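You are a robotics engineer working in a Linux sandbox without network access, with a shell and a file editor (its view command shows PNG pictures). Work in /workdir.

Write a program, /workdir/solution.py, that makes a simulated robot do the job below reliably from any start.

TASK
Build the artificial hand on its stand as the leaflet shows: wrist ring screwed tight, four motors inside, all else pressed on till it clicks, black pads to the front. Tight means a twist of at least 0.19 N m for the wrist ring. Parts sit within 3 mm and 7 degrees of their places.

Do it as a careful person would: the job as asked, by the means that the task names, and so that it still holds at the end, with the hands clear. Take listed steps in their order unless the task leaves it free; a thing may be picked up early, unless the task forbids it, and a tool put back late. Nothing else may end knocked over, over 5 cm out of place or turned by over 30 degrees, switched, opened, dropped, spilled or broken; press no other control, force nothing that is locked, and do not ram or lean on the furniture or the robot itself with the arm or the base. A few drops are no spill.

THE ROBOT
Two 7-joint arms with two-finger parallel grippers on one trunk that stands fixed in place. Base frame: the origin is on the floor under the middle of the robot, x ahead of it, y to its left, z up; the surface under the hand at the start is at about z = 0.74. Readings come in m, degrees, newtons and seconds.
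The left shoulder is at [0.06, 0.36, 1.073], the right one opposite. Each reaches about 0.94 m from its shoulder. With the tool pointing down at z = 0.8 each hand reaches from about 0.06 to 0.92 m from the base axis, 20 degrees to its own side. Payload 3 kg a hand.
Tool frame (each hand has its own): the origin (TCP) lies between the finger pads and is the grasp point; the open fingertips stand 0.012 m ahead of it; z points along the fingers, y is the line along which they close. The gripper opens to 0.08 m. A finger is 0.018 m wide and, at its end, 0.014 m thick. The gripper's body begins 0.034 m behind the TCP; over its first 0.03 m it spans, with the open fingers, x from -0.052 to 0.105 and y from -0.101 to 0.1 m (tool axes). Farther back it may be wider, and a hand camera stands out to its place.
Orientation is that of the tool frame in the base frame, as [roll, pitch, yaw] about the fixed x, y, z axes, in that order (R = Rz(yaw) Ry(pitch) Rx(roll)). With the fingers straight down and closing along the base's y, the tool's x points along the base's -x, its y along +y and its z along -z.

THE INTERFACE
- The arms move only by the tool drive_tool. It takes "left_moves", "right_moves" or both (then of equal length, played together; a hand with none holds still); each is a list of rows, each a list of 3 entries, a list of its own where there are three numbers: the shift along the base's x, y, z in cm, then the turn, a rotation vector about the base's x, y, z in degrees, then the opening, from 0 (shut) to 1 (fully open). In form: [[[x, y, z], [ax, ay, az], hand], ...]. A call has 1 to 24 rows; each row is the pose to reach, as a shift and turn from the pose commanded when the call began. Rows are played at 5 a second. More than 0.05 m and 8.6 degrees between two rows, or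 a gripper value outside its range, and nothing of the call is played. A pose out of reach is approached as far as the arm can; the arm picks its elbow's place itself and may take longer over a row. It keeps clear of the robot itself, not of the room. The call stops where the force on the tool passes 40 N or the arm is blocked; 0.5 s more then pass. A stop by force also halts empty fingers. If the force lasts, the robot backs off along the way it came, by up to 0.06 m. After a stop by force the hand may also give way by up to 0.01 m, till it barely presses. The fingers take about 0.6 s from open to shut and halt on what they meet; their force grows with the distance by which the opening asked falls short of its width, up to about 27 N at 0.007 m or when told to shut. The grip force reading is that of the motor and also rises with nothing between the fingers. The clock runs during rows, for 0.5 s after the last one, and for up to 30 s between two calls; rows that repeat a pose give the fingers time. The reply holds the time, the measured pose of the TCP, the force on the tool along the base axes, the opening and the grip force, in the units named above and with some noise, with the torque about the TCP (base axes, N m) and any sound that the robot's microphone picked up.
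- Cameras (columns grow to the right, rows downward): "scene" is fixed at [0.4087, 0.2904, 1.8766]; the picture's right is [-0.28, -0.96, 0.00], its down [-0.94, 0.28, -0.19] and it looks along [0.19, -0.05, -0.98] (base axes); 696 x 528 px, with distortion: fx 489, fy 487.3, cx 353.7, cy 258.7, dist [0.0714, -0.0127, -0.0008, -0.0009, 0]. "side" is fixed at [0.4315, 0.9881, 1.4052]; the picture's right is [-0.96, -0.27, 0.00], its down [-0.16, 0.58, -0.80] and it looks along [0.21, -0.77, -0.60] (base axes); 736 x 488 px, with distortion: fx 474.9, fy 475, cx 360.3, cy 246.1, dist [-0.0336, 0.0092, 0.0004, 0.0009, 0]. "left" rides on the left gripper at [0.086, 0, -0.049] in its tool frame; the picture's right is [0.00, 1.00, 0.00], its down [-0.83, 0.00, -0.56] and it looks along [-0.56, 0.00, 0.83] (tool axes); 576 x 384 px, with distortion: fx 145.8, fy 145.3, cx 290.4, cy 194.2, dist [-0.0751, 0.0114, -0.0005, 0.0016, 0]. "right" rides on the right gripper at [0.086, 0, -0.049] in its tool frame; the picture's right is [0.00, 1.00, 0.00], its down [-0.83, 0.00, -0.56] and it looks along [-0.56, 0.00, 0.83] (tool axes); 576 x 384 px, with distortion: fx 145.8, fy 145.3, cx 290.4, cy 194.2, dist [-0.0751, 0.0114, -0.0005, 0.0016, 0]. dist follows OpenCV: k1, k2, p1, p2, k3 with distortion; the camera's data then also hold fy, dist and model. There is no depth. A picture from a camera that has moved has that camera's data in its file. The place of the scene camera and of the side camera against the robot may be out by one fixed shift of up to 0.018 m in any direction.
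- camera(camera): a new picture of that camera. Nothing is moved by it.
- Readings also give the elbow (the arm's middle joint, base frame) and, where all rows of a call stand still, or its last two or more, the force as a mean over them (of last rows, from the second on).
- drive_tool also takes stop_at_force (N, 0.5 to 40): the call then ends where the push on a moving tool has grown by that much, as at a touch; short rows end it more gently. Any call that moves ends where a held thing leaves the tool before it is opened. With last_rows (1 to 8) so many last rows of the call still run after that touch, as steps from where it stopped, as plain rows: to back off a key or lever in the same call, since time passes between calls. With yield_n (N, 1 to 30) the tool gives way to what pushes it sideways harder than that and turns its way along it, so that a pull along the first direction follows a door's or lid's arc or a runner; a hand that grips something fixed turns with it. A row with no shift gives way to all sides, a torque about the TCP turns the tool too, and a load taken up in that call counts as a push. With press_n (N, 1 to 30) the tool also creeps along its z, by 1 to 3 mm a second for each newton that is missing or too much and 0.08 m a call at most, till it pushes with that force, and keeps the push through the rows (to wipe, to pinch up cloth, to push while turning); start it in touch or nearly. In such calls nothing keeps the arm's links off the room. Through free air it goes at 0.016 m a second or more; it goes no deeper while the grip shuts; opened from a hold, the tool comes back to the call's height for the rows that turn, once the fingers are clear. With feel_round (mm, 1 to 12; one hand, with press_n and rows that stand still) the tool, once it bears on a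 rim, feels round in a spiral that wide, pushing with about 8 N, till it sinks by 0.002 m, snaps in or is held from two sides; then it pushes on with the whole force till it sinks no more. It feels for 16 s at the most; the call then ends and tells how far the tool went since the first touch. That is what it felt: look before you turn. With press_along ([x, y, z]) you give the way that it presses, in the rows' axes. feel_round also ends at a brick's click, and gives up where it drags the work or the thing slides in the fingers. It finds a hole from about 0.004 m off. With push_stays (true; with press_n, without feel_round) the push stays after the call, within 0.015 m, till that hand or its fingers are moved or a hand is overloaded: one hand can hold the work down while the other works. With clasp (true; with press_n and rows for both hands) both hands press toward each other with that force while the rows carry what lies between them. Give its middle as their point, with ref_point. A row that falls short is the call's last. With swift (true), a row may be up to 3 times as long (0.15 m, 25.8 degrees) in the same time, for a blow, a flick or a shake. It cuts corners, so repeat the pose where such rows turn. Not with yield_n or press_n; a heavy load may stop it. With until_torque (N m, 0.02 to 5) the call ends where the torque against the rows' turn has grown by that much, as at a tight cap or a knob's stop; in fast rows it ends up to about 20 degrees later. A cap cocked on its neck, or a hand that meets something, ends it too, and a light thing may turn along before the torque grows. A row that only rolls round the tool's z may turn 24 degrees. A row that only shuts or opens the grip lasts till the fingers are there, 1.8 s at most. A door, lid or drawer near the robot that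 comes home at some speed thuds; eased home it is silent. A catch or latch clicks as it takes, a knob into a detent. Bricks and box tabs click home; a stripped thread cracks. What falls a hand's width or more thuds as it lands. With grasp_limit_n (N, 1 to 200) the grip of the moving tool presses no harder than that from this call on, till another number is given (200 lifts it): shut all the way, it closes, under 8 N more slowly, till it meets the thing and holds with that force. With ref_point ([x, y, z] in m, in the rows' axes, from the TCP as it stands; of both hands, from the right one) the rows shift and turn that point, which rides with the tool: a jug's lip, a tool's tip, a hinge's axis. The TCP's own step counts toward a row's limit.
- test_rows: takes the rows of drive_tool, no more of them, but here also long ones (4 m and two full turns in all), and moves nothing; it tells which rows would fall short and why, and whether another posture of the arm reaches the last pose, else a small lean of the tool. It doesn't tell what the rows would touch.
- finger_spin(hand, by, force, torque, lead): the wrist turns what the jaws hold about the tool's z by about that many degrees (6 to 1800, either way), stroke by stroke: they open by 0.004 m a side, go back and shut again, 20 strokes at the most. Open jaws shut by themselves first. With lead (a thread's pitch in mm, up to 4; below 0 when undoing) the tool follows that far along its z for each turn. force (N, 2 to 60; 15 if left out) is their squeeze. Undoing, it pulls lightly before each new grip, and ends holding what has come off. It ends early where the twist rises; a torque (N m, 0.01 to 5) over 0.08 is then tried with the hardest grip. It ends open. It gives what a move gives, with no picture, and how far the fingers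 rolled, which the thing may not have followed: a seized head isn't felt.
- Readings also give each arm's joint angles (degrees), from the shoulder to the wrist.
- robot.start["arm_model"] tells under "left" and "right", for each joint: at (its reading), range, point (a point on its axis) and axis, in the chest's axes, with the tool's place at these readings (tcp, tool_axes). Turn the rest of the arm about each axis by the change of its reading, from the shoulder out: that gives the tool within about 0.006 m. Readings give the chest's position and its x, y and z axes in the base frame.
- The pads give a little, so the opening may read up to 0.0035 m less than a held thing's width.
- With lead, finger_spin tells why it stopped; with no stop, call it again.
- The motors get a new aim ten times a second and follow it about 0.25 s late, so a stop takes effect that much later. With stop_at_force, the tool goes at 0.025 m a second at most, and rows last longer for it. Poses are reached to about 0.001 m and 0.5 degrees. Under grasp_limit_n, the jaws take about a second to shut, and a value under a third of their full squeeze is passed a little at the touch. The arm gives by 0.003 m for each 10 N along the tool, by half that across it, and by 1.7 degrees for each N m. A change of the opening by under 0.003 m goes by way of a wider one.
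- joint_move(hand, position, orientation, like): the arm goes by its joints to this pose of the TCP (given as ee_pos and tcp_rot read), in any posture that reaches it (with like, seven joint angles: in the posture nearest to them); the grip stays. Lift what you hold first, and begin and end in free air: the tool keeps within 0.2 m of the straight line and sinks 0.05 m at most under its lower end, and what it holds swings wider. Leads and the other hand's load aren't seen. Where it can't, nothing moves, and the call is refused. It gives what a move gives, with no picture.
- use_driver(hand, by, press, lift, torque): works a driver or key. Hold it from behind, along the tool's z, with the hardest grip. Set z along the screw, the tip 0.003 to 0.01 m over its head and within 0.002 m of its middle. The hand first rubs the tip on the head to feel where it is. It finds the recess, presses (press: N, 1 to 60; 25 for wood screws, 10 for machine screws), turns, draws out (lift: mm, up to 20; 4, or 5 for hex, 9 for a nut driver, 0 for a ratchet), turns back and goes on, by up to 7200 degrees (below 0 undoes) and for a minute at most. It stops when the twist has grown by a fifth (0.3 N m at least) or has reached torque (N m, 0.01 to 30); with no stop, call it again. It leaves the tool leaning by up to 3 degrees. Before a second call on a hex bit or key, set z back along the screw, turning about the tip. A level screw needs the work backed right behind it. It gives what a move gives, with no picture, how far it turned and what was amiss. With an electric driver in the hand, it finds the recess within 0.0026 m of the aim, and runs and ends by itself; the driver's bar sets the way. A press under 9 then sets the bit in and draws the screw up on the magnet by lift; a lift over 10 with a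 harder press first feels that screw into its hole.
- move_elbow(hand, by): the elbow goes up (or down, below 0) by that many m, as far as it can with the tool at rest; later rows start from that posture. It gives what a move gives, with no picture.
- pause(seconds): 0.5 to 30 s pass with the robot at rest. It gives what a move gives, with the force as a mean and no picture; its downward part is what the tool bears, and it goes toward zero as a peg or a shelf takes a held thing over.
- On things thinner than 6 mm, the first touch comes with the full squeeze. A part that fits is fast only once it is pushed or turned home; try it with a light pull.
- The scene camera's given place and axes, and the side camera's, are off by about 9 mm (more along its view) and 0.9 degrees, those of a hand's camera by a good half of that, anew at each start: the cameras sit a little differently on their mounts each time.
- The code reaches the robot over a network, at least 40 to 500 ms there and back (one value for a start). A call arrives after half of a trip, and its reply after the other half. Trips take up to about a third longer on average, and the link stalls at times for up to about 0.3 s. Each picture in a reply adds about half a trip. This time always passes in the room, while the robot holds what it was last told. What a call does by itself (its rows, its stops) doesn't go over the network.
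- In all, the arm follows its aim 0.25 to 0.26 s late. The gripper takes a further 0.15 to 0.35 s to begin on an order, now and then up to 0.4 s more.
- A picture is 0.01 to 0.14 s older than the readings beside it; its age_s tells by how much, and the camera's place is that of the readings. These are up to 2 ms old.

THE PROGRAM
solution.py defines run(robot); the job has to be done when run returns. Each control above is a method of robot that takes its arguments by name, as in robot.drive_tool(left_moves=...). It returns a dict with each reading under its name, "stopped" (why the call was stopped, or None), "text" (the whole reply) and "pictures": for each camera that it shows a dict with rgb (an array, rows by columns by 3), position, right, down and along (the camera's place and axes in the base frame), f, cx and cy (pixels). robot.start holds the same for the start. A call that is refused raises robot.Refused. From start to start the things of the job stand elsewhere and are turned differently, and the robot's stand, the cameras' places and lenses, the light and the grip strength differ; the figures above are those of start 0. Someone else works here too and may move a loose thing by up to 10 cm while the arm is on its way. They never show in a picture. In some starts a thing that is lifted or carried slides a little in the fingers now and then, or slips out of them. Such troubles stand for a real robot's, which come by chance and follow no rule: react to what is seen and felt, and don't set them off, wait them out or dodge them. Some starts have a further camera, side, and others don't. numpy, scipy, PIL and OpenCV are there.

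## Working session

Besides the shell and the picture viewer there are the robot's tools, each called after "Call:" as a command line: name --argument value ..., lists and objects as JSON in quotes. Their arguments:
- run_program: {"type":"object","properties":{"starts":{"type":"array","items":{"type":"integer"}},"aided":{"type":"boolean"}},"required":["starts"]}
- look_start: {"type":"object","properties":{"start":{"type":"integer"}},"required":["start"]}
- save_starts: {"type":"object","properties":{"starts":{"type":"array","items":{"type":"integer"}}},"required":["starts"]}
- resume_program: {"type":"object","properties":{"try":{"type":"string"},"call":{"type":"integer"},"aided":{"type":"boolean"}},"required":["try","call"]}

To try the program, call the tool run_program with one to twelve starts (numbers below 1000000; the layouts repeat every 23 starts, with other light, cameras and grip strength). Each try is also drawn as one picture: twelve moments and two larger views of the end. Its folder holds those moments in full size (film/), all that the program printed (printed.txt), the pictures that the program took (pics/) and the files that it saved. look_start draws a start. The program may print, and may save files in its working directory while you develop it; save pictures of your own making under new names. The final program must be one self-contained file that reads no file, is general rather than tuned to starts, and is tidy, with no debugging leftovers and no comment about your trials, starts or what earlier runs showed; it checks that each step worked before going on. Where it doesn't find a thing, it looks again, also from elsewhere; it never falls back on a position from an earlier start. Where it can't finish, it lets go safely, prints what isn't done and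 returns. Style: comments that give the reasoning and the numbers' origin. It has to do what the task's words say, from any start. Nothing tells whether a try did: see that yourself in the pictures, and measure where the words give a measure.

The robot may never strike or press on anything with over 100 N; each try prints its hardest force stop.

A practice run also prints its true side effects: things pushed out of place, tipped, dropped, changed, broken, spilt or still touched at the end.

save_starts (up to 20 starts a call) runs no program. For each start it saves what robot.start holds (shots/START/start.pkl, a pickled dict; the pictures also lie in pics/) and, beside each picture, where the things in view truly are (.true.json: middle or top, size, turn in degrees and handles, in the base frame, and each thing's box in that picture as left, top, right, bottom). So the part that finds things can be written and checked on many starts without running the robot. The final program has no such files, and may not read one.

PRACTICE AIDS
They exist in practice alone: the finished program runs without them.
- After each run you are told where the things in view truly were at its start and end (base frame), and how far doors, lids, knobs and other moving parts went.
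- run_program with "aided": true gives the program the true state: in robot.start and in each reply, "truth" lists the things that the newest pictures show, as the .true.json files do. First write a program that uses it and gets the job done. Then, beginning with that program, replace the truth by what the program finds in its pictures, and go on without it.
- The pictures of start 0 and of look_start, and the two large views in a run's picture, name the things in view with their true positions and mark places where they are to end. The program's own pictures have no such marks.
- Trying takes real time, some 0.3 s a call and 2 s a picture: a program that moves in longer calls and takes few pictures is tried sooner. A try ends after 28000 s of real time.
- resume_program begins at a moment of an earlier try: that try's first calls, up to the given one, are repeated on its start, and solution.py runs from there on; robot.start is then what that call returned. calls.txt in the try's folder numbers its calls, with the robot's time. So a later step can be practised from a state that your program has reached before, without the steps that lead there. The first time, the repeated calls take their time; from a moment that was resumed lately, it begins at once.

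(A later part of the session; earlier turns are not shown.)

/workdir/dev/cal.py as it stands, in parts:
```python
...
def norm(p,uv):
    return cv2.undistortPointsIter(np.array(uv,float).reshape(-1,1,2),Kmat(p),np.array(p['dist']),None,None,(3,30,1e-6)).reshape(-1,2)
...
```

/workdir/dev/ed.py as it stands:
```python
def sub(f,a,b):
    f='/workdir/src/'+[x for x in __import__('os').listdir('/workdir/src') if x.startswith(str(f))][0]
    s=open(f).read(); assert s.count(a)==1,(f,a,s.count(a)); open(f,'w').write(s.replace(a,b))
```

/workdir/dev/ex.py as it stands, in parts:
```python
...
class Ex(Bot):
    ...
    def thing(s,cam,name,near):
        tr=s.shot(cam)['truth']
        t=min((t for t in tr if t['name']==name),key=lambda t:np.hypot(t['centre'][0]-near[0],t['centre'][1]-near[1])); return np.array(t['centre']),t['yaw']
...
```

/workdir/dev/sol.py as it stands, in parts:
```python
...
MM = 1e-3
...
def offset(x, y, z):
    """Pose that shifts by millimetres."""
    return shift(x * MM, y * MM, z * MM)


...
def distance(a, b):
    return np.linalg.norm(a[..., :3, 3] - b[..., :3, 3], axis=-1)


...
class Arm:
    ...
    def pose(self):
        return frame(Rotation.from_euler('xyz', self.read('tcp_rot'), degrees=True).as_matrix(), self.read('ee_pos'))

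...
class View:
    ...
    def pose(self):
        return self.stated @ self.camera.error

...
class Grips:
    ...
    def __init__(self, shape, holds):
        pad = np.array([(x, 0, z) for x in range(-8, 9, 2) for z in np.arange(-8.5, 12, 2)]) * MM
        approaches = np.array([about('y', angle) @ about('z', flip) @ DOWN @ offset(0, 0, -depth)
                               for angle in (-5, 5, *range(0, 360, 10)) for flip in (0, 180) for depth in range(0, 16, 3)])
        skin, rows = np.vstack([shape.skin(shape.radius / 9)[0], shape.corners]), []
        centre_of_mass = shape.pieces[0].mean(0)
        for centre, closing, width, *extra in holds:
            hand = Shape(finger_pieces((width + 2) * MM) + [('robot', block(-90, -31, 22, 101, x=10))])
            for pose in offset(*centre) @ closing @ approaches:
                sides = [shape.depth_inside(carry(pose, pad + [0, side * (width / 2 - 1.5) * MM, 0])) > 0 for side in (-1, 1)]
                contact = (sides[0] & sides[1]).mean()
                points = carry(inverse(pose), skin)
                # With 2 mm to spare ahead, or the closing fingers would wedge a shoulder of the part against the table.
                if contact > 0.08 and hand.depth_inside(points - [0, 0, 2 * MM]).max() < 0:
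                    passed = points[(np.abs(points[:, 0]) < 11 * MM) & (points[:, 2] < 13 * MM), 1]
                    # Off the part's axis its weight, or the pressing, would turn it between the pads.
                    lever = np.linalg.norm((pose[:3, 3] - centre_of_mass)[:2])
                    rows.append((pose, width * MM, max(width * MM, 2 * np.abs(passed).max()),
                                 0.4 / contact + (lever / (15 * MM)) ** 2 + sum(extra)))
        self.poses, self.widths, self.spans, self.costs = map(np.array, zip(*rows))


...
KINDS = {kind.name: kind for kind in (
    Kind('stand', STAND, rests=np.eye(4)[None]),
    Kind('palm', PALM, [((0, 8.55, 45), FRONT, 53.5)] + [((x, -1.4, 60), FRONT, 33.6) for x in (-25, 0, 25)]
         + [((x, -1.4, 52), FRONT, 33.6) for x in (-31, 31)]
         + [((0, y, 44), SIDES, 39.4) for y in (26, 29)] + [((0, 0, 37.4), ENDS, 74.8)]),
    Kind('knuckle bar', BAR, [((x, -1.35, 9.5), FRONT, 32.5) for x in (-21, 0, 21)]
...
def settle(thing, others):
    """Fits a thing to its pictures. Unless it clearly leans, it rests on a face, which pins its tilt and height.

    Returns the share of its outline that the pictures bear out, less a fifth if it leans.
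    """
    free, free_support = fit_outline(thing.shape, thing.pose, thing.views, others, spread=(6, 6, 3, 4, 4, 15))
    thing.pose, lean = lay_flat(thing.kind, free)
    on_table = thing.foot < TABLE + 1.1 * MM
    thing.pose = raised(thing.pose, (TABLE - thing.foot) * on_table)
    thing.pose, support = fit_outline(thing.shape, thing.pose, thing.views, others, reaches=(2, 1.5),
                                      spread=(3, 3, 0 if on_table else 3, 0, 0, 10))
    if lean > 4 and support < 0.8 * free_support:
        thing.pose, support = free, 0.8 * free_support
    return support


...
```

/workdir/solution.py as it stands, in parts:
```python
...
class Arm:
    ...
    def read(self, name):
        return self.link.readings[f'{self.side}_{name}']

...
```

```bash
cd /workdir/dev; cp -r ../src ../src_v6; cat > /tmp/e.py <<'EOF'
from ed import sub
sub(50, """    if lean > 4 and support < 0.8 * free_support:
""", """    # A lean that moves the part's ends by less than 3.5 mm can't be told from an error of the cameras.
    if lean > max(4, np.degrees(3.5 * MM / thing.shape.radius)) and support < 0.8 * free_support:
""")
sub(45, """                    # Off the part's axis its weight, or the pressing, would turn it between the pads.
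                    lever = np.linalg.norm((pose[:3, 3] - centre_of_mass)[:2])
                    rows.append((pose, width * MM, max(width * MM, 2 * np.abs(passed).max()),
                                 0.4 / contact + (lever / (15 * MM)) ** 2 + sum(extra)))
""", """                    # Off the part's axis, or in a shallow grip, its weight or the pressing would turn it between the pads.
                    lever = np.linalg.norm((pose[:3, 3] - centre_of_mass)[:2])
                    rows.append((pose, width * MM, max(width * MM, 2 * np.abs(passed).max()),
                                 0.4 / contact + (lever / (15 * MM)) ** 2 + distance(pose, offset(*centre)) / 0.04 + sum(extra)))
""")
EOF
python /tmp/e.py; python build.py; cat build.py; cat ../src/00_head.py ../src/10_geometry.py; OMP_NUM_THREADS=1 python - <<'EOF'
import sol, numpy as np
for n,k in sol.KINDS.items():
    if k.holds:
        g=k.grips; z=g.poses[:,2,2]; m=z<-0.999
        rows=sorted({(round(w*1000,1),round(p[0,3]*1000),round(p[1,3]*1000),round(p[2,3]*1000),round(c,2)) for w,p,c in zip(g.widths[m],g.poses[m],g.costs[m])})
        print(n, round(k.shape.radius*1000,1), rows[:30])
EOF
```

```text
import glob,sys
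parts=sorted(glob.glob('/workdir/src/[0-9]*.py'))
src='\n\n'.join(open(p).read() for p in parts)
open('/workdir/dev/sol.py','w').write(src)
if len(sys.argv)>1:
    if sys.argv[1]!='final': src+='\n\n'+open('/workdir/dev/rec.py').read()+'\n\n'+(open(sys.argv[1]).read() if sys.argv[1]!='rec' else '')+'\nrun=recorded(run)\n'
    open('/workdir/solution.py','w').write(src)
"""Builds the artificial hand on its stand, in the order of the leaflet.

Lengths are in metres and angles in degrees, but shapes are written in millimetres.
"""
import functools
import itertools

import cv2
import numpy as np
from scipy import ndimage
from scipy.optimize import least_squares
from scipy.spatial import ConvexHull
from scipy.spatial.transform import Rotation

TABLE = 0.74  # height of the table top, from the robot's description
MM = 1e-3
# ------------------------------------------------------------------------------------------
# Frames. A pose is a 4 x 4 matrix; most helpers also take stacks of them.
# ------------------------------------------------------------------------------------------

def rotation(vector):
    """Rotation matrices of rotation vectors given in radians."""
    vector = np.array(vector, float)
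    return Rotation.from_rotvec(vector.reshape(-1, 3)).as_matrix().reshape(vector.shape + (3,))


def rotation_vector(matrix):
    matrix = np.array(matrix, float)
    return Rotation.from_matrix(matrix.reshape(-1, 3, 3)).as_rotvec().reshape(matrix.shape[:-1])


def frame(turn=np.eye(3), place=(0, 0, 0)):
    turn, place = np.asarray(turn, float), np.asarray(place, float)
    pose = np.zeros(np.broadcast_shapes(turn.shape[:-2], place.shape[:-1]) + (4, 4))
    pose[..., :3, :3], pose[..., :3, 3], pose[..., 3, 3] = turn, place, 1
    return pose


def about(axis, degrees):
    """Pose that turns about the axis 'x', 'y' or 'z'."""
    return frame(rotation(np.radians(degrees)[..., None] * np.eye(3)['xyz'.index(axis)]))


def shift(x, y, z):
    return frame(place=(x, y, z))


def offset(x, y, z):
    """Pose that shifts by millimetres."""
    return shift(x * MM, y * MM, z * MM)


def nudge(step):
    """Pose of a small step: a shift and a rotation vector."""
    return frame(rotation(step[3:]), step[:3])


def inverse(pose):
    return np.linalg.inv(pose)


def carry(pose, points):
    """Points given in a frame, seen from outside it."""
    return points @ np.swapaxes(pose[..., :3, :3], -1, -2) + pose[..., None, :3, 3]


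def unit(vectors):
    return vectors / np.maximum(np.linalg.norm(vectors, axis=-1, keepdims=True), 1e-12)


def square_up(matrix):
    """The rotation nearest to a matrix of rounded axes."""
    u, _, vt = np.linalg.svd(matrix)
    return u @ vt


def wrap(degrees):
    return (degrees + 180) % 360 - 180


def angle_between(a, b):
    return np.degrees(np.linalg.norm(rotation_vector(np.swapaxes(a, -1, -2)[..., :3, :3] @ b[..., :3, :3]), axis=-1))


def distance(a, b):
    return np.linalg.norm(a[..., :3, 3] - b[..., :3, 3], axis=-1)


def raised(pose, height):
    return shift(0, 0, height) @ pose


DOWN = about('y', 180)  # fingers straight down, closing along the base's y


def tool_pose(place, heading, tilt=0):
    """Tool pointing down; its camera looks towards `heading`, and `tilt` leans the fingers that way."""
    return shift(*place) @ about('z', heading) @ about('y', -tilt) @ DOWN


def lean_of(tools):
    """Degrees from straight down."""
    return np.degrees(np.arccos(np.clip(-tools[..., 2, 2], -1, 1)))


def lean_and_heading(pose):
    """Splits a tool's orientation into its lean from straight down (a rotation vector) and its heading."""
    z = pose[..., :3, 2]
    axis = np.stack([z[..., 1], -z[..., 0], 0 * z[..., 0]], -1)
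    lean = unit(axis) * np.arccos(np.clip(-z[..., 2:], -1, 1))
    upright = rotation(-lean) @ pose[..., :3, :3]
    return lean, np.degrees(np.arctan2(-upright[..., 1, 0], -upright[..., 0, 0]))


def blend(a, b, turn=None, step=0.04, count=1, erect=False):
    """Tool poses from a (left out) to b, near enough to each other to be rows of a move.

    The heading changes by `turn`, which may be the long way round; else by the least amount.
    With `erect`, the tool points straight down half way.
    """
    (lean_a, heading_a), (lean_b, heading_b) = lean_and_heading(a), lean_and_heading(b)
    if turn is None:
        turn = wrap(heading_b - heading_a)
    angle = np.hypot(turn, 2 * max(lean_of(a), lean_of(b)) if erect else np.degrees(np.linalg.norm(lean_b - lean_a)))
    count = max(count, int(np.ceil(max(distance(a, b) / step, angle / 7.5))))  # rows may turn 8.6 degrees
    t = np.arange(1, count + 1)[:, None] / count
    leans = np.maximum(1 - 2 * t, 0) * lean_a + np.maximum(2 * t - 1, 0) * lean_b if erect else (1 - t) * lean_a + t * lean_b
    poses = frame(rotation(leans)) @ about('z', heading_a + t[:, 0] * turn) @ DOWN
    poses[:, :3, 3] = a[:3, 3] + t * (b - a)[:3, 3]
    return poses
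palm 68.9 [(np.float64(33.6), -31, -1, 52, np.float64(4.95)), (np.float64(33.6), -31, -1, 55, np.float64(4.94)), (np.float64(33.6), -31, -1, 58, np.float64(4.99)), (np.float64(33.6), -31, -1, 61, np.float64(5.16)), (np.float64(33.6), -31, -1, 64, np.float64(5.25)), (np.float64(33.6), -31, -1, 67, np.float64(5.6)), (np.float64(33.6), -25, -1, 72, np.float64(4.25)), (np.float64(33.6), -25, -1, 75, np.float64(7.19)), (np.float64(33.6), 0, -1, 72, np.float64(1.48)), (np.float64(33.6), 0, -1, 75, np.float64(4.41)), (np.float64(33.6), 25, -1, 72, np.float64(4.25)), (np.float64(33.6), 25, -1, 75, np.float64(7.19)), (np.float64(33.6), 31, -1, 52, np.float64(4.95)), (np.float64(33.6), 31, -1, 55, np.float64(4.94)), (np.float64(33.6), 31, -1, 58, np.float64(4.99)), (np.float64(33.6), 31, -1, 61, np.float64(5.16)), (np.float64(33.6), 31, -1, 64, np.float64(5.25)), (np.float64(33.6), 31, -1, 67, np.float64(5.6)), (np.float64(39.4), 0, 26, 44, np.float64(3.44)), (np.float64(39.4), 0, 26, 47, np.float64(3.44)), (np.float64(39.4), 0, 26, 50, np.float64(3.49)), (np.float64(39.4), 0, 26, 53, np.float64(3.63)), (np.float64(39.4), 0, 26, 56, np.float64(3.74)), (np.float64(39.4), 0, 26, 59, np.float64(4.1)), (np.float64(39.4), 0, 29, 44, np.float64(4.23)), (np.float64(39.4), 0, 29, 47, np.float64(4.23)), (np.float64(39.4), 0, 29, 50, np.float64(4.29)), (np.float64(39.4), 0, 29, 53, np.float64(4.44)), (np.float64(39.4), 0, 29, 56, np.float64(4.56)), (np.float64(39.4), 0, 29, 59, np.float64(4.98))]
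knuckle bar 48.7 [(np.float64(32.5), -21, -1, 10, np.float64(2.7)), (np.float64(32.5), -21, -1, 12, np.float64(2.85)), (np.float64(32.5), -21, -1, 16, np.float64(2.7)), (np.float64(32.5), -21, -1, 19, np.float64(3.07)), (np.float64(32.5), -21, -1, 22, np.float64(3.43)), (np.float64(32.5), -21, -1, 24, np.float64(6.37)), (np.float64(32.5), 0, -1, 10, np.float64(0.74)), (np.float64(32.5), 0, -1, 12, np.float64(0.89)), (np.float64(32.5), 0, -1, 16, np.float64(0.74)), (np.float64(32.5), 0, -1, 19, np.float64(1.11)), (np.float64(32.5), 0, -1, 22, np.float64(1.47)), (np.float64(32.5), 0, -1, 24, np.float64(4.41)), (np.float64(32.5), 21, -1, 10, np.float64(2.7)), (np.float64(32.5), 21, -1, 12, np.float64(2.85)), (np.float64(32.5), 21, -1, 16, np.float64(2.7)), (np.float64(32.5), 21, -1, 19, np.float64(3.07)), (np.float64(32.5), 21, -1, 22, np.float64(3.43)), (np.float64(32.5), 21, -1, 24, np.float64(6.37)), (np.float64(69.6), 0, -3, 39, np.float64(12.99)), (np.float64(69.6), 0, 3, 39, np.float64(12.99))]
wrist ring 24.3 [(np.float64(44.0), 0, 0, 10, np.float64(0.63)), (np.float64(44.0), 0, 0, 12, np.float64(0.57)), (np.float64(44.0), 0, 0, 16, np.float64(0.71)), (np.float64(44.0), 0, 0, 19, np.float64(0.81)), (np.float64(44.0), 0, 0, 22, np.float64(0.97)), (np.float64(44.0), 0, 0, 24, np.float64(1.41))]
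battery 28.3 [(np.float64(12.8), 0, 0, 32, np.float64(0.4)), (np.float64(12.8), 0, 0, 35, np.float64(0.4)), (np.float64(12.8), 0, 0, 38, np.float64(0.44)), (np.float64(12.8), 0, 0, 41, np.float64(0.55)), (np.float64(12.8), 0, 0, 44, np.float64(0.63)), (np.float64(12.8), 0, 0, 47, np.float64(0.88)), (np.float64(32.0), 0, -3, 38, np.float64(0.7)), (np.float64(32.0), 0, -3, 41, np.float64(0.87)), (np.float64(32.0), 0, -3, 44, np.float64(0.98)), (np.float64(32.0), 0, -3, 47, np.float64(1.36)), (np.float64(32.0), 0, -3, 50, np.float64(1.69)), (np.float64(32.0), 0, -3, 53, np.float64(3.34)), (np.float64(32.0), 0, 0, 22, np.float64(0.51)), (np.float64(32.0), 0, 0, 25, np.float64(0.51)), (np.float64(32.0), 0, 0, 28, np.float64(0.51)), (np.float64(32.0), 0, 0, 31, np.float64(0.51)), (np.float64(32.0), 0, 0, 34, np.float64(0.51)), (np.float64(32.0), 0, 0, 37, np.float64(0.57)), (np.float64(32.0), 0, 0, 38, np.float64(0.57)), (np.float64(32.0), 0, 0, 41, np.float64(0.71)), (np.float64(32.0), 0, 0, 44, np.float64(0.81)), (np.float64(32.0), 0, 0, 47, np.float64(1.13)), (np.float64(32.0), 0, 0, 50, np.float64(1.41)), (np.float64(32.0), 0, 0, 53, np.float64(2.83)), (np.float64(32.0), 0, 3, 38, np.float64(0.7)), (np.float64(32.0), 0, 3, 41, np.float64(0.87)), (np.float64(32.0), 0, 3, 44, np.float64(0.98)), (np.float64(32.0), 0, 3, 47, np.float64(1.36)), (np.float64(32.0), 0, 3, 50, np.float64(1.69)), (np.float64(32.0), 0, 3, 53, np.float64(3.34))]
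thumb link 27.4 [(np.float64(8.8), 12, 0, 48, np.float64(3.94)), (np.float64(8.8), 12, 0, 51, np.float64(5.04)), (np.float64(21.7), 5, -1, 20, np.float64(0.6)), (np.float64(21.7), 5, -1, 23, np.float64(0.59)), (np.float64(21.7), 5, -1, 26, np.float64(0.69)), (np.float64(21.7), 5, -1, 29, np.float64(0.76)), (np.float64(21.7), 5, -1, 32, np.float64(0.99)), (np.float64(21.7), 5, -1, 35, np.float64(1.24)), (np.float64(21.7), 9, -1, 27, np.float64(0.95)), (np.float64(21.7), 9, -1, 30, np.float64(1.11)), (np.float64(21.7), 9, -1, 33, np.float64(1.19)), (np.float64(21.7), 9, -1, 36, np.float64(1.56)), (np.float64(21.7), 9, -1, 39, np.float64(1.95)), (np.float64(21.7), 9, -1, 42, np.float64(5.31))]
thumb tip 23.3 [(np.float64(20.2), 0, -1, 22, np.float64(0.42)), (np.float64(20.2), 0, -1, 25, np.float64(0.44)), (np.float64(20.2), 0, -1, 28, np.float64(0.52)), (np.float64(20.2), 0, -1, 31, np.float64(0.63)), (np.float64(20.2), 0, -1, 34, np.float64(0.79)), (np.float64(20.2), 0, 0, 19, np.float64(0.41)), (np.float64(20.2), 0, 0, 22, np.float64(0.42)), (np.float64(20.2), 0, 0, 25, np.float64(0.44)), (np.float64(20.2), 0, 0, 28, np.float64(0.52)), (np.float64(20.2), 0, 0, 31, np.float64(0.63)), (np.float64(20.2), 0, 0, 34, np.float64(0.79))]
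motor 18.1 [(np.float64(12.0), 0, 0, 10, np.float64(1.32)), (np.float64(12.0), 0, 0, 13, np.float64(1.2)), (np.float64(12.0), 0, 0, 16, np.float64(1.32)), (np.float64(12.0), 0, 0, 19, np.float64(1.2)), (np.float64(12.0), 0, 0, 22, np.float64(1.32)), (np.float64(12.0), 0, 0, 25, np.float64(1.2)), (np.float64(12.0), 0, 0, 30, np.float64(1.89)), (np.float64(12.0), 0, 0, 33, np.float64(1.89)), (np.float64(12.0), 0, 0, 36, np.float64(2.64)), (np.float64(12.0), 0, 0, 39, np.float64(3.3))]
finger link 27.1 [(np.float64(18.0), 0, 0, 27, np.float64(0.4)), (np.float64(18.0), 0, 0, 30, np.float64(0.41)), (np.float64(18.0), 0, 0, 33, np.float64(0.45)), (np.float64(18.0), 0, 0, 36, np.float64(0.57)), (np.float64(18.0), 0, 0, 39, np.float64(0.65)), (np.float64(18.0), 0, 0, 42, np.float64(0.92)), (np.float64(19.6), 0, -1, 27, np.float64(0.69)), (np.float64(19.6), 0, -1, 27, np.float64(0.71)), (np.float64(19.6), 0, -1, 30, np.float64(0.83)), (np.float64(19.6), 0, -1, 30, np.float64(0.9)), (np.float64(19.6), 0, -1, 33, np.float64(1.02)), (np.float64(19.6), 0, -1, 36, np.float64(1.37)), (np.float64(19.6), 0, -1, 36, np.float64(1.47)), (np.float64(19.6), 0, -1, 39, np.float64(1.72)), (np.float64(19.6), 0, -1, 39, np.float64(1.89)), (np.float64(19.6), 0, -1, 42, np.float64(3.6))]
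fingertip 25.7 [(np.float64(17.7), 0, -2, 24, np.float64(0.45)), (np.float64(17.7), 0, -2, 27, np.float64(0.47)), (np.float64(17.7), 0, -2, 30, np.float64(0.48)), (np.float64(17.7), 0, -2, 33, np.float64(0.59)), (np.float64(17.7), 0, -2, 36, np.float64(0.68)), (np.float64(17.7), 0, -2, 39, np.float64(0.98)), (np.float64(17.7), 0, -1, 27, np.float64(0.47)), (np.float64(17.7), 0, -1, 30, np.float64(0.48)), (np.float64(17.7), 0, -1, 33, np.float64(0.59)), (np.float64(17.7), 0, -1, 36, np.float64(0.68)), (np.float64(17.7), 0, -1, 39, np.float64(0.98))]Traceback (most recent call last):
  File "/tmp/e.py", line 1, in <module>
    from ed import sub
ModuleNotFoundError: No module named 'ed'
```

```bash
cd /workdir/dev; PYTHONPATH=. python /tmp/e.py; python build.py; diff -r ../src ../src_v6; (OMP_NUM_THREADS=1 timeout 400 python kin.py 1 19 20 5 > /tmp/k1.txt 2>&1 &) ; OMP_NUM_THREADS=1 timeout 400 python kin.py 1 21 22 16 > /tmp/k2.txt 2>&1; sleep 10; tail -n 12 /tmp/k1.txt /tmp/k2.txt
```

```text
diff -r ../src/45_kinds.py ../src_v6/45_kinds.py
48c48
<                     # Off the part's axis, or in a shallow grip, its weight or the pressing would turn it between the pads.
---
>                     # Off the part's axis its weight, or the pressing, would turn it between the pads.
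51c51
<                                  0.4 / contact + (lever / (15 * MM)) ** 2 + distance(pose, offset(*centre)) / 0.04 + sum(extra)))
---
>                                  0.4 / contact + (lever / (15 * MM)) ** 2 + sum(extra)))
diff -r ../src/50_finding.py ../src_v6/50_finding.py
252,253c252
<     # A lean that moves the part's ends by less than 3.5 mm can't be told from an error of the cameras.
<     if lean > max(4, np.degrees(3.5 * MM / thing.shape.radius)) and support < 0.8 * free_support:
---
>     if lean > 4 and support < 0.8 * free_support:
==> /tmp/k1.txt <==
    l thumb tip [0.64 0.08] z0 pick 10/0 o12 put -60/0 o12 tcp[-0. -0. 19.] w20 c1.4 -> [0.63 0.15] z0
    l finger link [0.88 0.53] z0 pick -15/20 o12 put -30/20 o12 tcp[-0. -1. 30.] w18 c4.3 -> [0.83 0.31] z0
    r fingertip [ 0.79 -0.13] z0 pick 134/5 o12 put 150/5 o12 tcp[-0. -2. 24.] w18 c3.9 -> [0.63 0.15] z0
20 done 18 stagings 4 worst 6.5 robot s 539 calls 262 cpu 20 top 1.03 jm 1
    l fingertip [0.77 0.13] z0 pick -67/9 o20 put -150/9 o20 tcp[ 0. -4. 34.] w19 c5.8 -> [0.65 0.27] z0
    l finger link [0.86 0.26] z0 pick -134/20 o12 put -120/20 o12 tcp[ 0.  0. 27.] w18 c4.0 -> [0.85 0.37] z0
    l finger link [0.87 0.16] z0 pick -180/20 o12 put 45/20 o12 tcp[-1. -1. 30.] w20 c5.2 -> [0.61 0.21] z0
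    l fingertip [0.8  0.02] z0 pick -142/40 o12 put 105/40 o12 tcp[ 0.  2. 29.] w18 c7.1 -> [0.63 0.17] z0
5 done 18 stagings 3 worst 13.0 robot s 510 calls 250 cpu 28 top 1.03 jm 3
    l palm [0.73 0.06] z0 pick -104/0 o12 put -75/0 o12 tcp[-0.  9. 48.] w54 c2.2 -> [0.64 0.08] z0
    l knuckle bar [0.84 0.07] z0 pick -69/20 o12 put -150/20 o12 tcp[ 3. -1. 18.] w32 c6.7 -> [0.65 0.25] z0
    r fingertip [ 0.74 -0.24] z0 pick 135/5 o12 put 165/5 o12 tcp[-0. -2. 24.] w18 c4.1 -> [0.67 0.07] z0

==> /tmp/k2.txt <==
22 done 18 stagings 4 worst 3.5 robot s 541 calls 263 cpu 25 top 1.02 jm 2
    l battery [0.67 0.16] z0 pick -29/10 o12 put -30/10 o12 tcp[ 2. -0. 41.] w13 c2.6 -> [0.65 0.09] z0
    r fingertip [ 0.72 -0.22] z0 pick 128/0 o12 put 150/0 o12 tcp[ 0. -2. 24.] w18 c3.9 -> [0.65 0.07] z0
    r fingertip [ 0.89 -0.21] z0 pick 38/31 o20 put -2/31 o20 tcp[ 0. -2. 25.] w19 c6.6 -> [0.67 0.07] z0
    r fingertip [ 0.71 -0.12] z81 pick 104/31 o12 put 135/50 o12 tcp[ 0.  5. 30.] w18 c8.0 -> [0.63 0.15] z0
16 done 18 stagings 6 worst 3.8 robot s 574 calls 283 cpu 33 top 1.02 jm 5
    l palm [0.68 0.18] z0 pick -96/0 o12 put 30/0 o12 tcp[ 0.  9. 48.] w54 c2.4 -> [0.64 0.2 ] z0
    l fingertip [0.75 0.11] z0 pick -93/5 o12 put -45/5 o12 tcp[ 0. -1. 27.] w18 c3.5 -> [0.65 0.09] z0
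    l knuckle bar [ 0.81 -0.  ] z0 pick -52/20 o12 put 30/20 o12 tcp[ 3. -1. 18.] w32 c4.2 -> [0.77 0.01] z0
    l wrist ring [0.67 0.3 ] z0 pick 79/20 o12 put -0/20 o12 tcp[ 0.  3. 18.] w44 c2.7 -> [0.69 0.05] z0
    l finger link [0.89 0.33] z0 pick 6/10 o12 put -30/10 o12 tcp[-0. -1. 30.] w18 c4.8 -> [0.83 0.31] z0
    r fingertip [ 0.69 -0.28] z81 pick 171/31 o12 put 135/50 o12 tcp[ 0.  5. 30.] w18 c7.7 -> [0.63 0.11] z0
```

```bash
cd /workdir; cat src/20_arm.py src/55_scene.py
```

```text
# ------------------------------------------------------------------------------------------
# The arms
# ------------------------------------------------------------------------------------------

WIDEST = 0.08  # opening of the gripper


class Trouble(Exception):
    """A step didn't go as meant. The job looks again and tries once more."""


class Link:
    """Passes calls to the robot, and keeps the newest readings and all that was heard."""

    def __init__(self, robot):
        self.robot = robot
        self.readings = robot.start
        self.sounds = []

    def call(self, name, **arguments):
        try:
            reply = getattr(self.robot, name)(**arguments)
        except self.robot.Refused as refusal:
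            raise Trouble(f'{name} was refused: {refusal}')
        if 'left_ee_pos' in reply:
            self.readings = reply
        self.sounds += [sound for sound in ('snap', 'pop') if sound in (reply.get('heard') or '')]
        return reply


def flipped(joints):
    """Whether the forearm has rolled over, with the hand bent the other way; then the wrist's joints soon run out."""
    return np.abs(joints[..., 4]) > np.radians(np.where(joints[..., 5] < 0, 90, 125))


class Arm:
    """One arm: its readings, its kinematics and its moves."""

    def __init__(self, link, side):
        self.link, self.side = link, side
        start = link.robot.start
        model = start['arm_model'][side]
        chest = frame(square_up(np.array(start['chest axes']).T), start['chest position'])
        self.zero = np.radians(model['at'])
        self.limits = np.radians(model['range'])
        self.points = carry(chest, np.array(model['point']))
        self.axes = unit(np.array(model['axis']) @ chest[:3, :3].T)
        self.tool = chest @ frame(square_up(np.array(model['tool_axes']).T), model['tcp'])
        self.shoulder = self.points[0]
        self.opening = WIDEST  # what the fingers were last told

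    def read(self, name):
        return self.link.readings[f'{self.side}_{name}']

    @property
    def pose(self):
        return frame(Rotation.from_euler('xyz', self.read('tcp_rot'), degrees=True).as_matrix(), self.read('ee_pos'))

    @property
    def joints(self):
        return np.radians(self.read('joint angles'))

    @property
    def width(self):
        return self.read('width')

    @property
    def push(self):
        """The force with which the hand bears down."""
        return self.link.readings.get(f'{self.side}_mean force', self.read('ft_force'))[2]

    @property
    def wound(self):
        """Whether the shoulder or the wrist has flipped, the elbow has drifted aside, or another joint is at its end."""
        return (flipped(self.joints) or (np.abs(self.joints[[0, 2]]) > np.radians([95, 38])).any()
                or np.delete(np.abs(self.limits - self.joints[:, None]), 3, 0).min() < np.radians(2))

    def chain(self, joints):
        """For each row of joint angles: the tool's pose, and a point and the axis of every joint."""
        pose, points, axes = frame(place=np.zeros((len(joints), 3))), [], []
        for i in range(7):
            points.append(carry(pose, self.points[i:i + 1])[:, 0])
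            axes.append(pose[:, :3, :3] @ self.axes[i])
            turn = rotation((joints[:, i] - self.zero[i])[:, None] * self.axes[i])
            pose = pose @ frame(turn, self.points[i] - turn @ self.points[i])
        return pose @ self.tool, np.stack(points, 1), np.stack(axes, 1)

    def stretch(self, goals):
        """Distance from the shoulder to the wrist, which is 0.719 m with the elbow at its stop.

        By the arm model the wrist lies 0.207 m behind the TCP and 0.088 m off the tool's axis.
        """
        span = goals[..., :3, 3] - 0.207 * goals[..., :3, 2] - self.shoulder
        along = (span * goals[..., :3, 2]).sum(-1)
        return np.hypot(along, np.sqrt(np.maximum((span ** 2).sum(-1) - along ** 2, 0)) - 0.088)

    def correction(self, joints, goals, free=np.ones(7)):
        """The least change of the free joints that leads towards tool poses, and how far off these are.

        A turn counts as the way that it makes on a lever of 0.3 m.
        """
        pose, points, axes = self.chain(joints)
        turn = rotation_vector(goals[:, :3, :3] @ np.swapaxes(pose[:, :3, :3], 1, 2))
        error = np.concatenate([(goals - pose)[:, :3, 3], 0.3 * turn], 1)
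        rates = np.concatenate([np.cross(axes, pose[:, None, :3, 3] - points), 0.3 * axes], 2) * free[:, None]
        step = (rates @ np.linalg.solve(np.swapaxes(rates, 1, 2) @ rates + 1e-4 * np.eye(6), error[..., None]))[..., 0]
        return step / np.maximum(1, np.abs(step).max(1, keepdims=True) / 0.35), np.linalg.norm(error, axis=1)

    def track(self, poses):
        """The joint angles that the arm will take as it goes through tool poses, and how far it will miss each."""
        joints, passed, misses = self.joints[None], [], []
        for pose in poses:
            for _ in range(8):
                step, miss = self.correction(joints, pose[None])
                joints = np.clip(joints + step, *self.limits.T)
                if miss < 2 * MM:
                    break
            passed.append(joints)
            misses.append(miss)
        return np.vstack(passed), np.hstack(misses)

    def solve(self, goals):
        """Joint angles for tool poses, with the elbow up, and which of the poses they reach."""
        def bearing(poses):
            span = poses[..., :3, 3] - 0.2 * poses[..., :3, 2] - self.shoulder
            return np.arctan2(span[..., 1], span[..., 0])

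        def twist(poses):
            return np.radians(lean_and_heading(poses)[1]) - bearing(poses)

        joints = np.tile(self.zero, (len(goals), 1))
        joints[:, 0] += np.sign(self.axes[0, 2]) * (bearing(goals) - bearing(self.tool))
        joints[:, [2, 4]] = 0
        roll = self.zero[6] + np.sign(self.axes[6, 2]) * (twist(goals) - twist(self.tool))
        middle = self.limits[6].mean()
        joints[:, 6] = middle + np.radians(wrap(np.degrees(roll - middle)))
        free = np.array([1, 1, 0, 1, 1, 1, 1])  # the third joint would swing the elbow aside
        margin = np.radians([5, 3, 5, 5, 10, 10, 12])  # the arm's own choice of posture differs a little
        for _ in range(25):
            step, miss = self.correction(joints, goals, free)
            joints = np.clip(joints + step, self.limits[:, 0] + margin, self.limits[:, 1] - margin)
        return joints, (miss < 1 * MM) & ~flipped(joints)

    def turn_to(self, goal):
        """The change of heading that leads to a pose without winding the last joint past its stop."""
        turn = wrap(lean_and_heading(goal)[1] - lean_and_heading(self.pose)[1])
        roll = np.sign(self.axes[6, 2]) * np.degrees(self.solve(goal[None])[0][0, 6] - self.joints[6])
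        return turn + 360 * round((roll - turn) / 360)

    def rows(self, poses):
        """Rows counted from the measured pose, which takes out the arm's steady error of about 1 mm."""
        now = self.pose
        turns = np.degrees(rotation_vector(poses[:, :3, :3] @ now[:3, :3].T))
        return [[(100 * (pose - now)[:3, 3]).tolist(), turn.tolist(), self.opening / WIDEST]
                for pose, turn in zip(poses, turns)]

    def play(self, poses, settle=0, **options):
        """Goes through the poses and rests `settle` rows at the last. Returns the last reply."""
        poses = np.concatenate([poses] + [poses[-1:]] * settle)
        for part in np.array_split(poses, -(-len(poses) // 22)):  # 22 rows turn less than 180 degrees
            reply = self.link.call('drive_tool', **{f'{self.side}_moves': self.rows(part)}, **options)
            if reply['stopped']:
                break
        return reply

    def go(self, goal, step=0.04, settle=0, **options):
        return self.play(blend(self.pose, goal, step=step), settle, **options)

    def stay(self, count=1, **options):
        rows = [[[0, 0, 0], [0, 0, 0], self.opening / WIDEST]] * count
        return self.link.call('drive_tool', **{f'{self.side}_moves': rows}, **options)

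    def set_fingers(self, opening):
        self.opening = min(opening, WIDEST)
        return self.stay()
def find_leaflet(points, bare):
    """The leaflet is the one tall thing: a leaning plane full of features, over a strip that hides the table."""
    points = points[(points[:, 2] > TABLE + 0.03) & (look_up(room_around(~bare), points) < 0.12)]
    best, random = [], np.random.default_rng(0)
    for _ in range(600 * (len(points) >= 3)):
        a, b, c = random.choice(points, 3, replace=False)
        normal = unit(np.cross(b - a, c - a))
        on_plane = points[np.abs((points - a) @ normal) < 4 * MM]
        if 0.25 < abs(normal[2]) < 0.75 and len(on_plane) > len(best):
            best = on_plane
    if len(best) < 20:
        raise Trouble('the leaflet was not found')
    middle = np.median(best, 0)
    normal = np.linalg.svd(best - best.mean(0))[2][2]
    normal *= np.sign(normal[2])
    lean = normal[2] / np.hypot(*normal[:2])  # how far it goes back for each metre of height
    pose = shift(*best.mean(0)[:2], TABLE) @ about('z', np.degrees(np.arctan2(-normal[1], -normal[0])))
    pose = pose @ shift(-lean * (best[:, 2].mean() - TABLE), 0, 0)
    along = carry(inverse(pose), middle[None])[0, 1] + np.arange(0, 0.45, CELL)[:, None] * [-1, 1]
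    ends = [line[np.argmax(look_up(bare, carry(pose, np.c_[0 * line + 0.012, line, 0 * line])) | (line == line[-1]))]
            for line in along.T]
    height = 300  # mm; its top is out of the hand cameras' sight, and the scene camera shows it lower
    corners = [(x, y / MM + np.sign(y) * 4, z) for y in ends for x, z in ((-3, 0), (lean * height - 3, height), (250, 0))]
    return Thing(Kind('leaflet', Shape([('any', corners)]), rests=np.eye(4)[None]), pose)


@functools.lru_cache(maxsize=100)
def relief(shape, pose_bytes, side):
    """The window of the map that a thing fills, in cells of 1 mm, and the heights of its top (side 1) or underside (-1)."""
    pose = np.frombuffer(pose_bytes).reshape(4, 4)
    corners = (carry(pose, shape.corners)[:, :2] - ORIGIN) / MM
    first, last = np.clip([corners.min(0), corners.max(0) + 1], [[0], [1]], [EXTENT / MM - 1, EXTENT / MM]).astype(int)
    x, y = np.meshgrid(*(start + (np.arange(a, b) + 0.5) * MM for start, a, b in zip(ORIGIN, first, last)), indexing='ij')
    far = 100 * side  # rays from this far are as good as parallel
    eye, ground = (carry(inverse(pose), points) for points in (
        np.array([[x.mean(), y.mean(), TABLE + far]]), np.stack([x, y, 0 * x + TABLE], -1).reshape(-1, 3)))
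    heights = TABLE + far * (1 - shape.cast(eye[0], ground - eye)[1])
    return (slice(first[0], last[0]), slice(first[1], last[1])), heights.reshape(x.shape)


def height_map(floor, things, side=1):
    heights = cv2.resize(floor, None, fx=CELL / MM, fy=CELL / MM, interpolation=cv2.INTER_NEAREST)
    for thing in things:
        window, face = relief(thing.shape, thing.pose.tobytes(), side)
        heights[window] = side * np.maximum(side * heights[window], side * face)
    return heights


class Scene:
    """What is known of the table: its maps, and the things on it."""

    def __init__(self):
        self.things = []
        self.suspected = []  # where a part that slipped out may have landed, and where the hand has met something
        self.handled = False  # whether the hands have been at the parts, so that one may have fallen
        self.floor = FLAT
        self.beyond = self.top = None  # maps of what lies beyond the table's top, and of that top

    def of_kind(self, name):
        return [thing for thing in self.things if thing.kind.name == name]

    @property
    def loose(self):
        return [thing for thing in self.things if thing.loose]

    def others(self, thing):
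        return [other for other in self.things if other is not thing]

    def missing(self):
        lacking = {kind: kind.count - len(self.of_kind(name)) for name, kind in KINDS.items()}
        return {kind: count for kind, count in lacking.items() if count}

    def evidence(self, views, left_out=None):
        items = [Evidence(view) for view in views]
        for item in items:
            item.set_background(self.beyond)
            for thing in self.others(left_out):
                item.account_for(thing)
        return items

    def take_stock(self, cameras, views):
        """Calibrates the cameras, maps the table and finds the things, all from one round of pictures."""
        points = calibrate_on_features(cameras, views)
        for camera in cameras:
            learn_table_colour(camera, [view for view in views if view.camera is camera])
        bare = chart_bare_table([Evidence(view) for view in views])[0]
        # Where a disc wider than the stand fits without showing the table, there is floor or furniture.
        self.beyond = room_around(room_around(~bare) <= 0.066) < 0.07
        self.things = [find_leaflet(points, bare)]
        self.search(views)
        self.calibrate(cameras)
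        # Telling a part's front from its back takes the finer calibration, so the parts are found anew.
        self.things = [thing for thing in self.things if not thing.kind.holds]
        self.chart_floor(self.search(views))

    def calibrate(self, cameras):
        things = [thing for thing in self.things if thing.views]
        calibrate_on_things(cameras, things)
        for thing in things:
            settle(thing, self.others(thing))

    def chart_floor(self, evidence):
        """Maps the low clutter. Racks are 12 mm high, and their pegs 21 mm."""
        bare, shown = chart_bare_table(evidence)
        apart = room_around(height_map(FLAT, self.things)[::2, ::2] < TABLE + MM) > 4 * MM
        shown &= apart
        bare = bare[tuple(ndimage.distance_transform_edt(~shown, return_distances=False, return_indices=True))]
        bare = room_around(room_around(~bare) <= 6 * MM) > 6 * MM  # thinner marks are shadows
        labels = ndimage.label(bare)[0]
        table = cv2.convexHull(np.argwhere(labels == np.bincount(labels[labels > 0]).argmax())[:, ::-1].astype(np.int32))
        self.top = cv2.fillConvexPoly(np.zeros(bare.shape, np.uint8), table, 1).astype(bool)
        labels = ndimage.label(~bare & (room_around(self.top) > 8 * MM))[0]
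        # A patch at the foot of a part is its shadow, unless it is half as large as a rack (80 square cm).
        shadows = (np.bincount(labels.ravel()) * CELL ** 2 < 40e-4) & np.isin(np.arange(labels.max() + 1), labels[~apart])
        clutter = (labels > 0) & ~shadows[labels]
        self.floor = (FLAT + 12 * MM * clutter + 9 * MM * (room_around(clutter) > 15 * MM)).astype(np.float32)

    def search(self, views):
        """Looks in fresh pictures for whatever is missing; large things first, as they could hold small ones."""
        evidence = self.evidence(views)
        guesses = [Guess(thing.kind, thing.pose, near, self.things) for thing in self.suspected
                   if thing.kind in self.missing() and (near := nearest(evidence, thing.middle, 7))]
        best = max(guesses, key=Guess.merit, default=None)
        if best and best.merit() > SURE:
            self.things.append(Thing(best.kind, best.pose, best.views))
            return self.search(views)
        for _, kinds in itertools.groupby(KINDS.values(), lambda kind: kind.colour):
            wanted = {kind: self.missing().get(kind, 0) for kind in kinds}
            if any(wanted.values()):
                found = find_things(evidence, wanted, self.things, ~self.beyond, self.handled)
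                kept = [thing for thing in self.things if not any(displaces(other, thing) for other in found)]
                displaced, self.things = len(kept) < len(self.things), kept + found
                if displaced:
                    return self.search(views)
        self.suspected = [thing for thing in self.suspected if thing.kind is UNKNOWN or thing.kind in self.missing()]
        return evidence

    def face_stand(self, stand):
        """The stand is round but for its peg and its label, so its front is where the label's outline fits."""
        poses = stand.pose @ about('z', np.arange(0, 360, 4))
        stand.pose = max((fit_outline(Shape([LABEL]), pose, stand.views, self.things, (0,) * 6, (2,)) for pose in poses),
                         key=lambda result: result[1])[0]
        stand.doubtful = False
        settle(stand, self.others(stand))

    def drop_moved(self, views):
        """Forgets the loose parts in whose place a picture shows the bare table, and returns them."""
        evidence, moved = self.evidence(views), []
        for thing in self.loose:
            results = [item.gain(thing.kind, thing.pose[None], afresh=True)[:, 0] for item in evidence]
            if any(gain / (area + 40) < -0.35 for gain, area in results):
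                self.things.remove(thing)
                moved.append(thing)
        return moved
```

```bash
cd /workdir/dev; python build.py final; cd ..; grep -n "truth\|open(\|pickle\|np.save\|imwrite\|imread" solution.py; python -m pyflakes solution.py 2>&1 | head; python -c "import ast;ast.parse(open('solution.py').read())"; wc -l solution.py; cp solution.py solution_v7_final.py
```

```text
python3.13: No module named pyflakes
2500 solution.py
```

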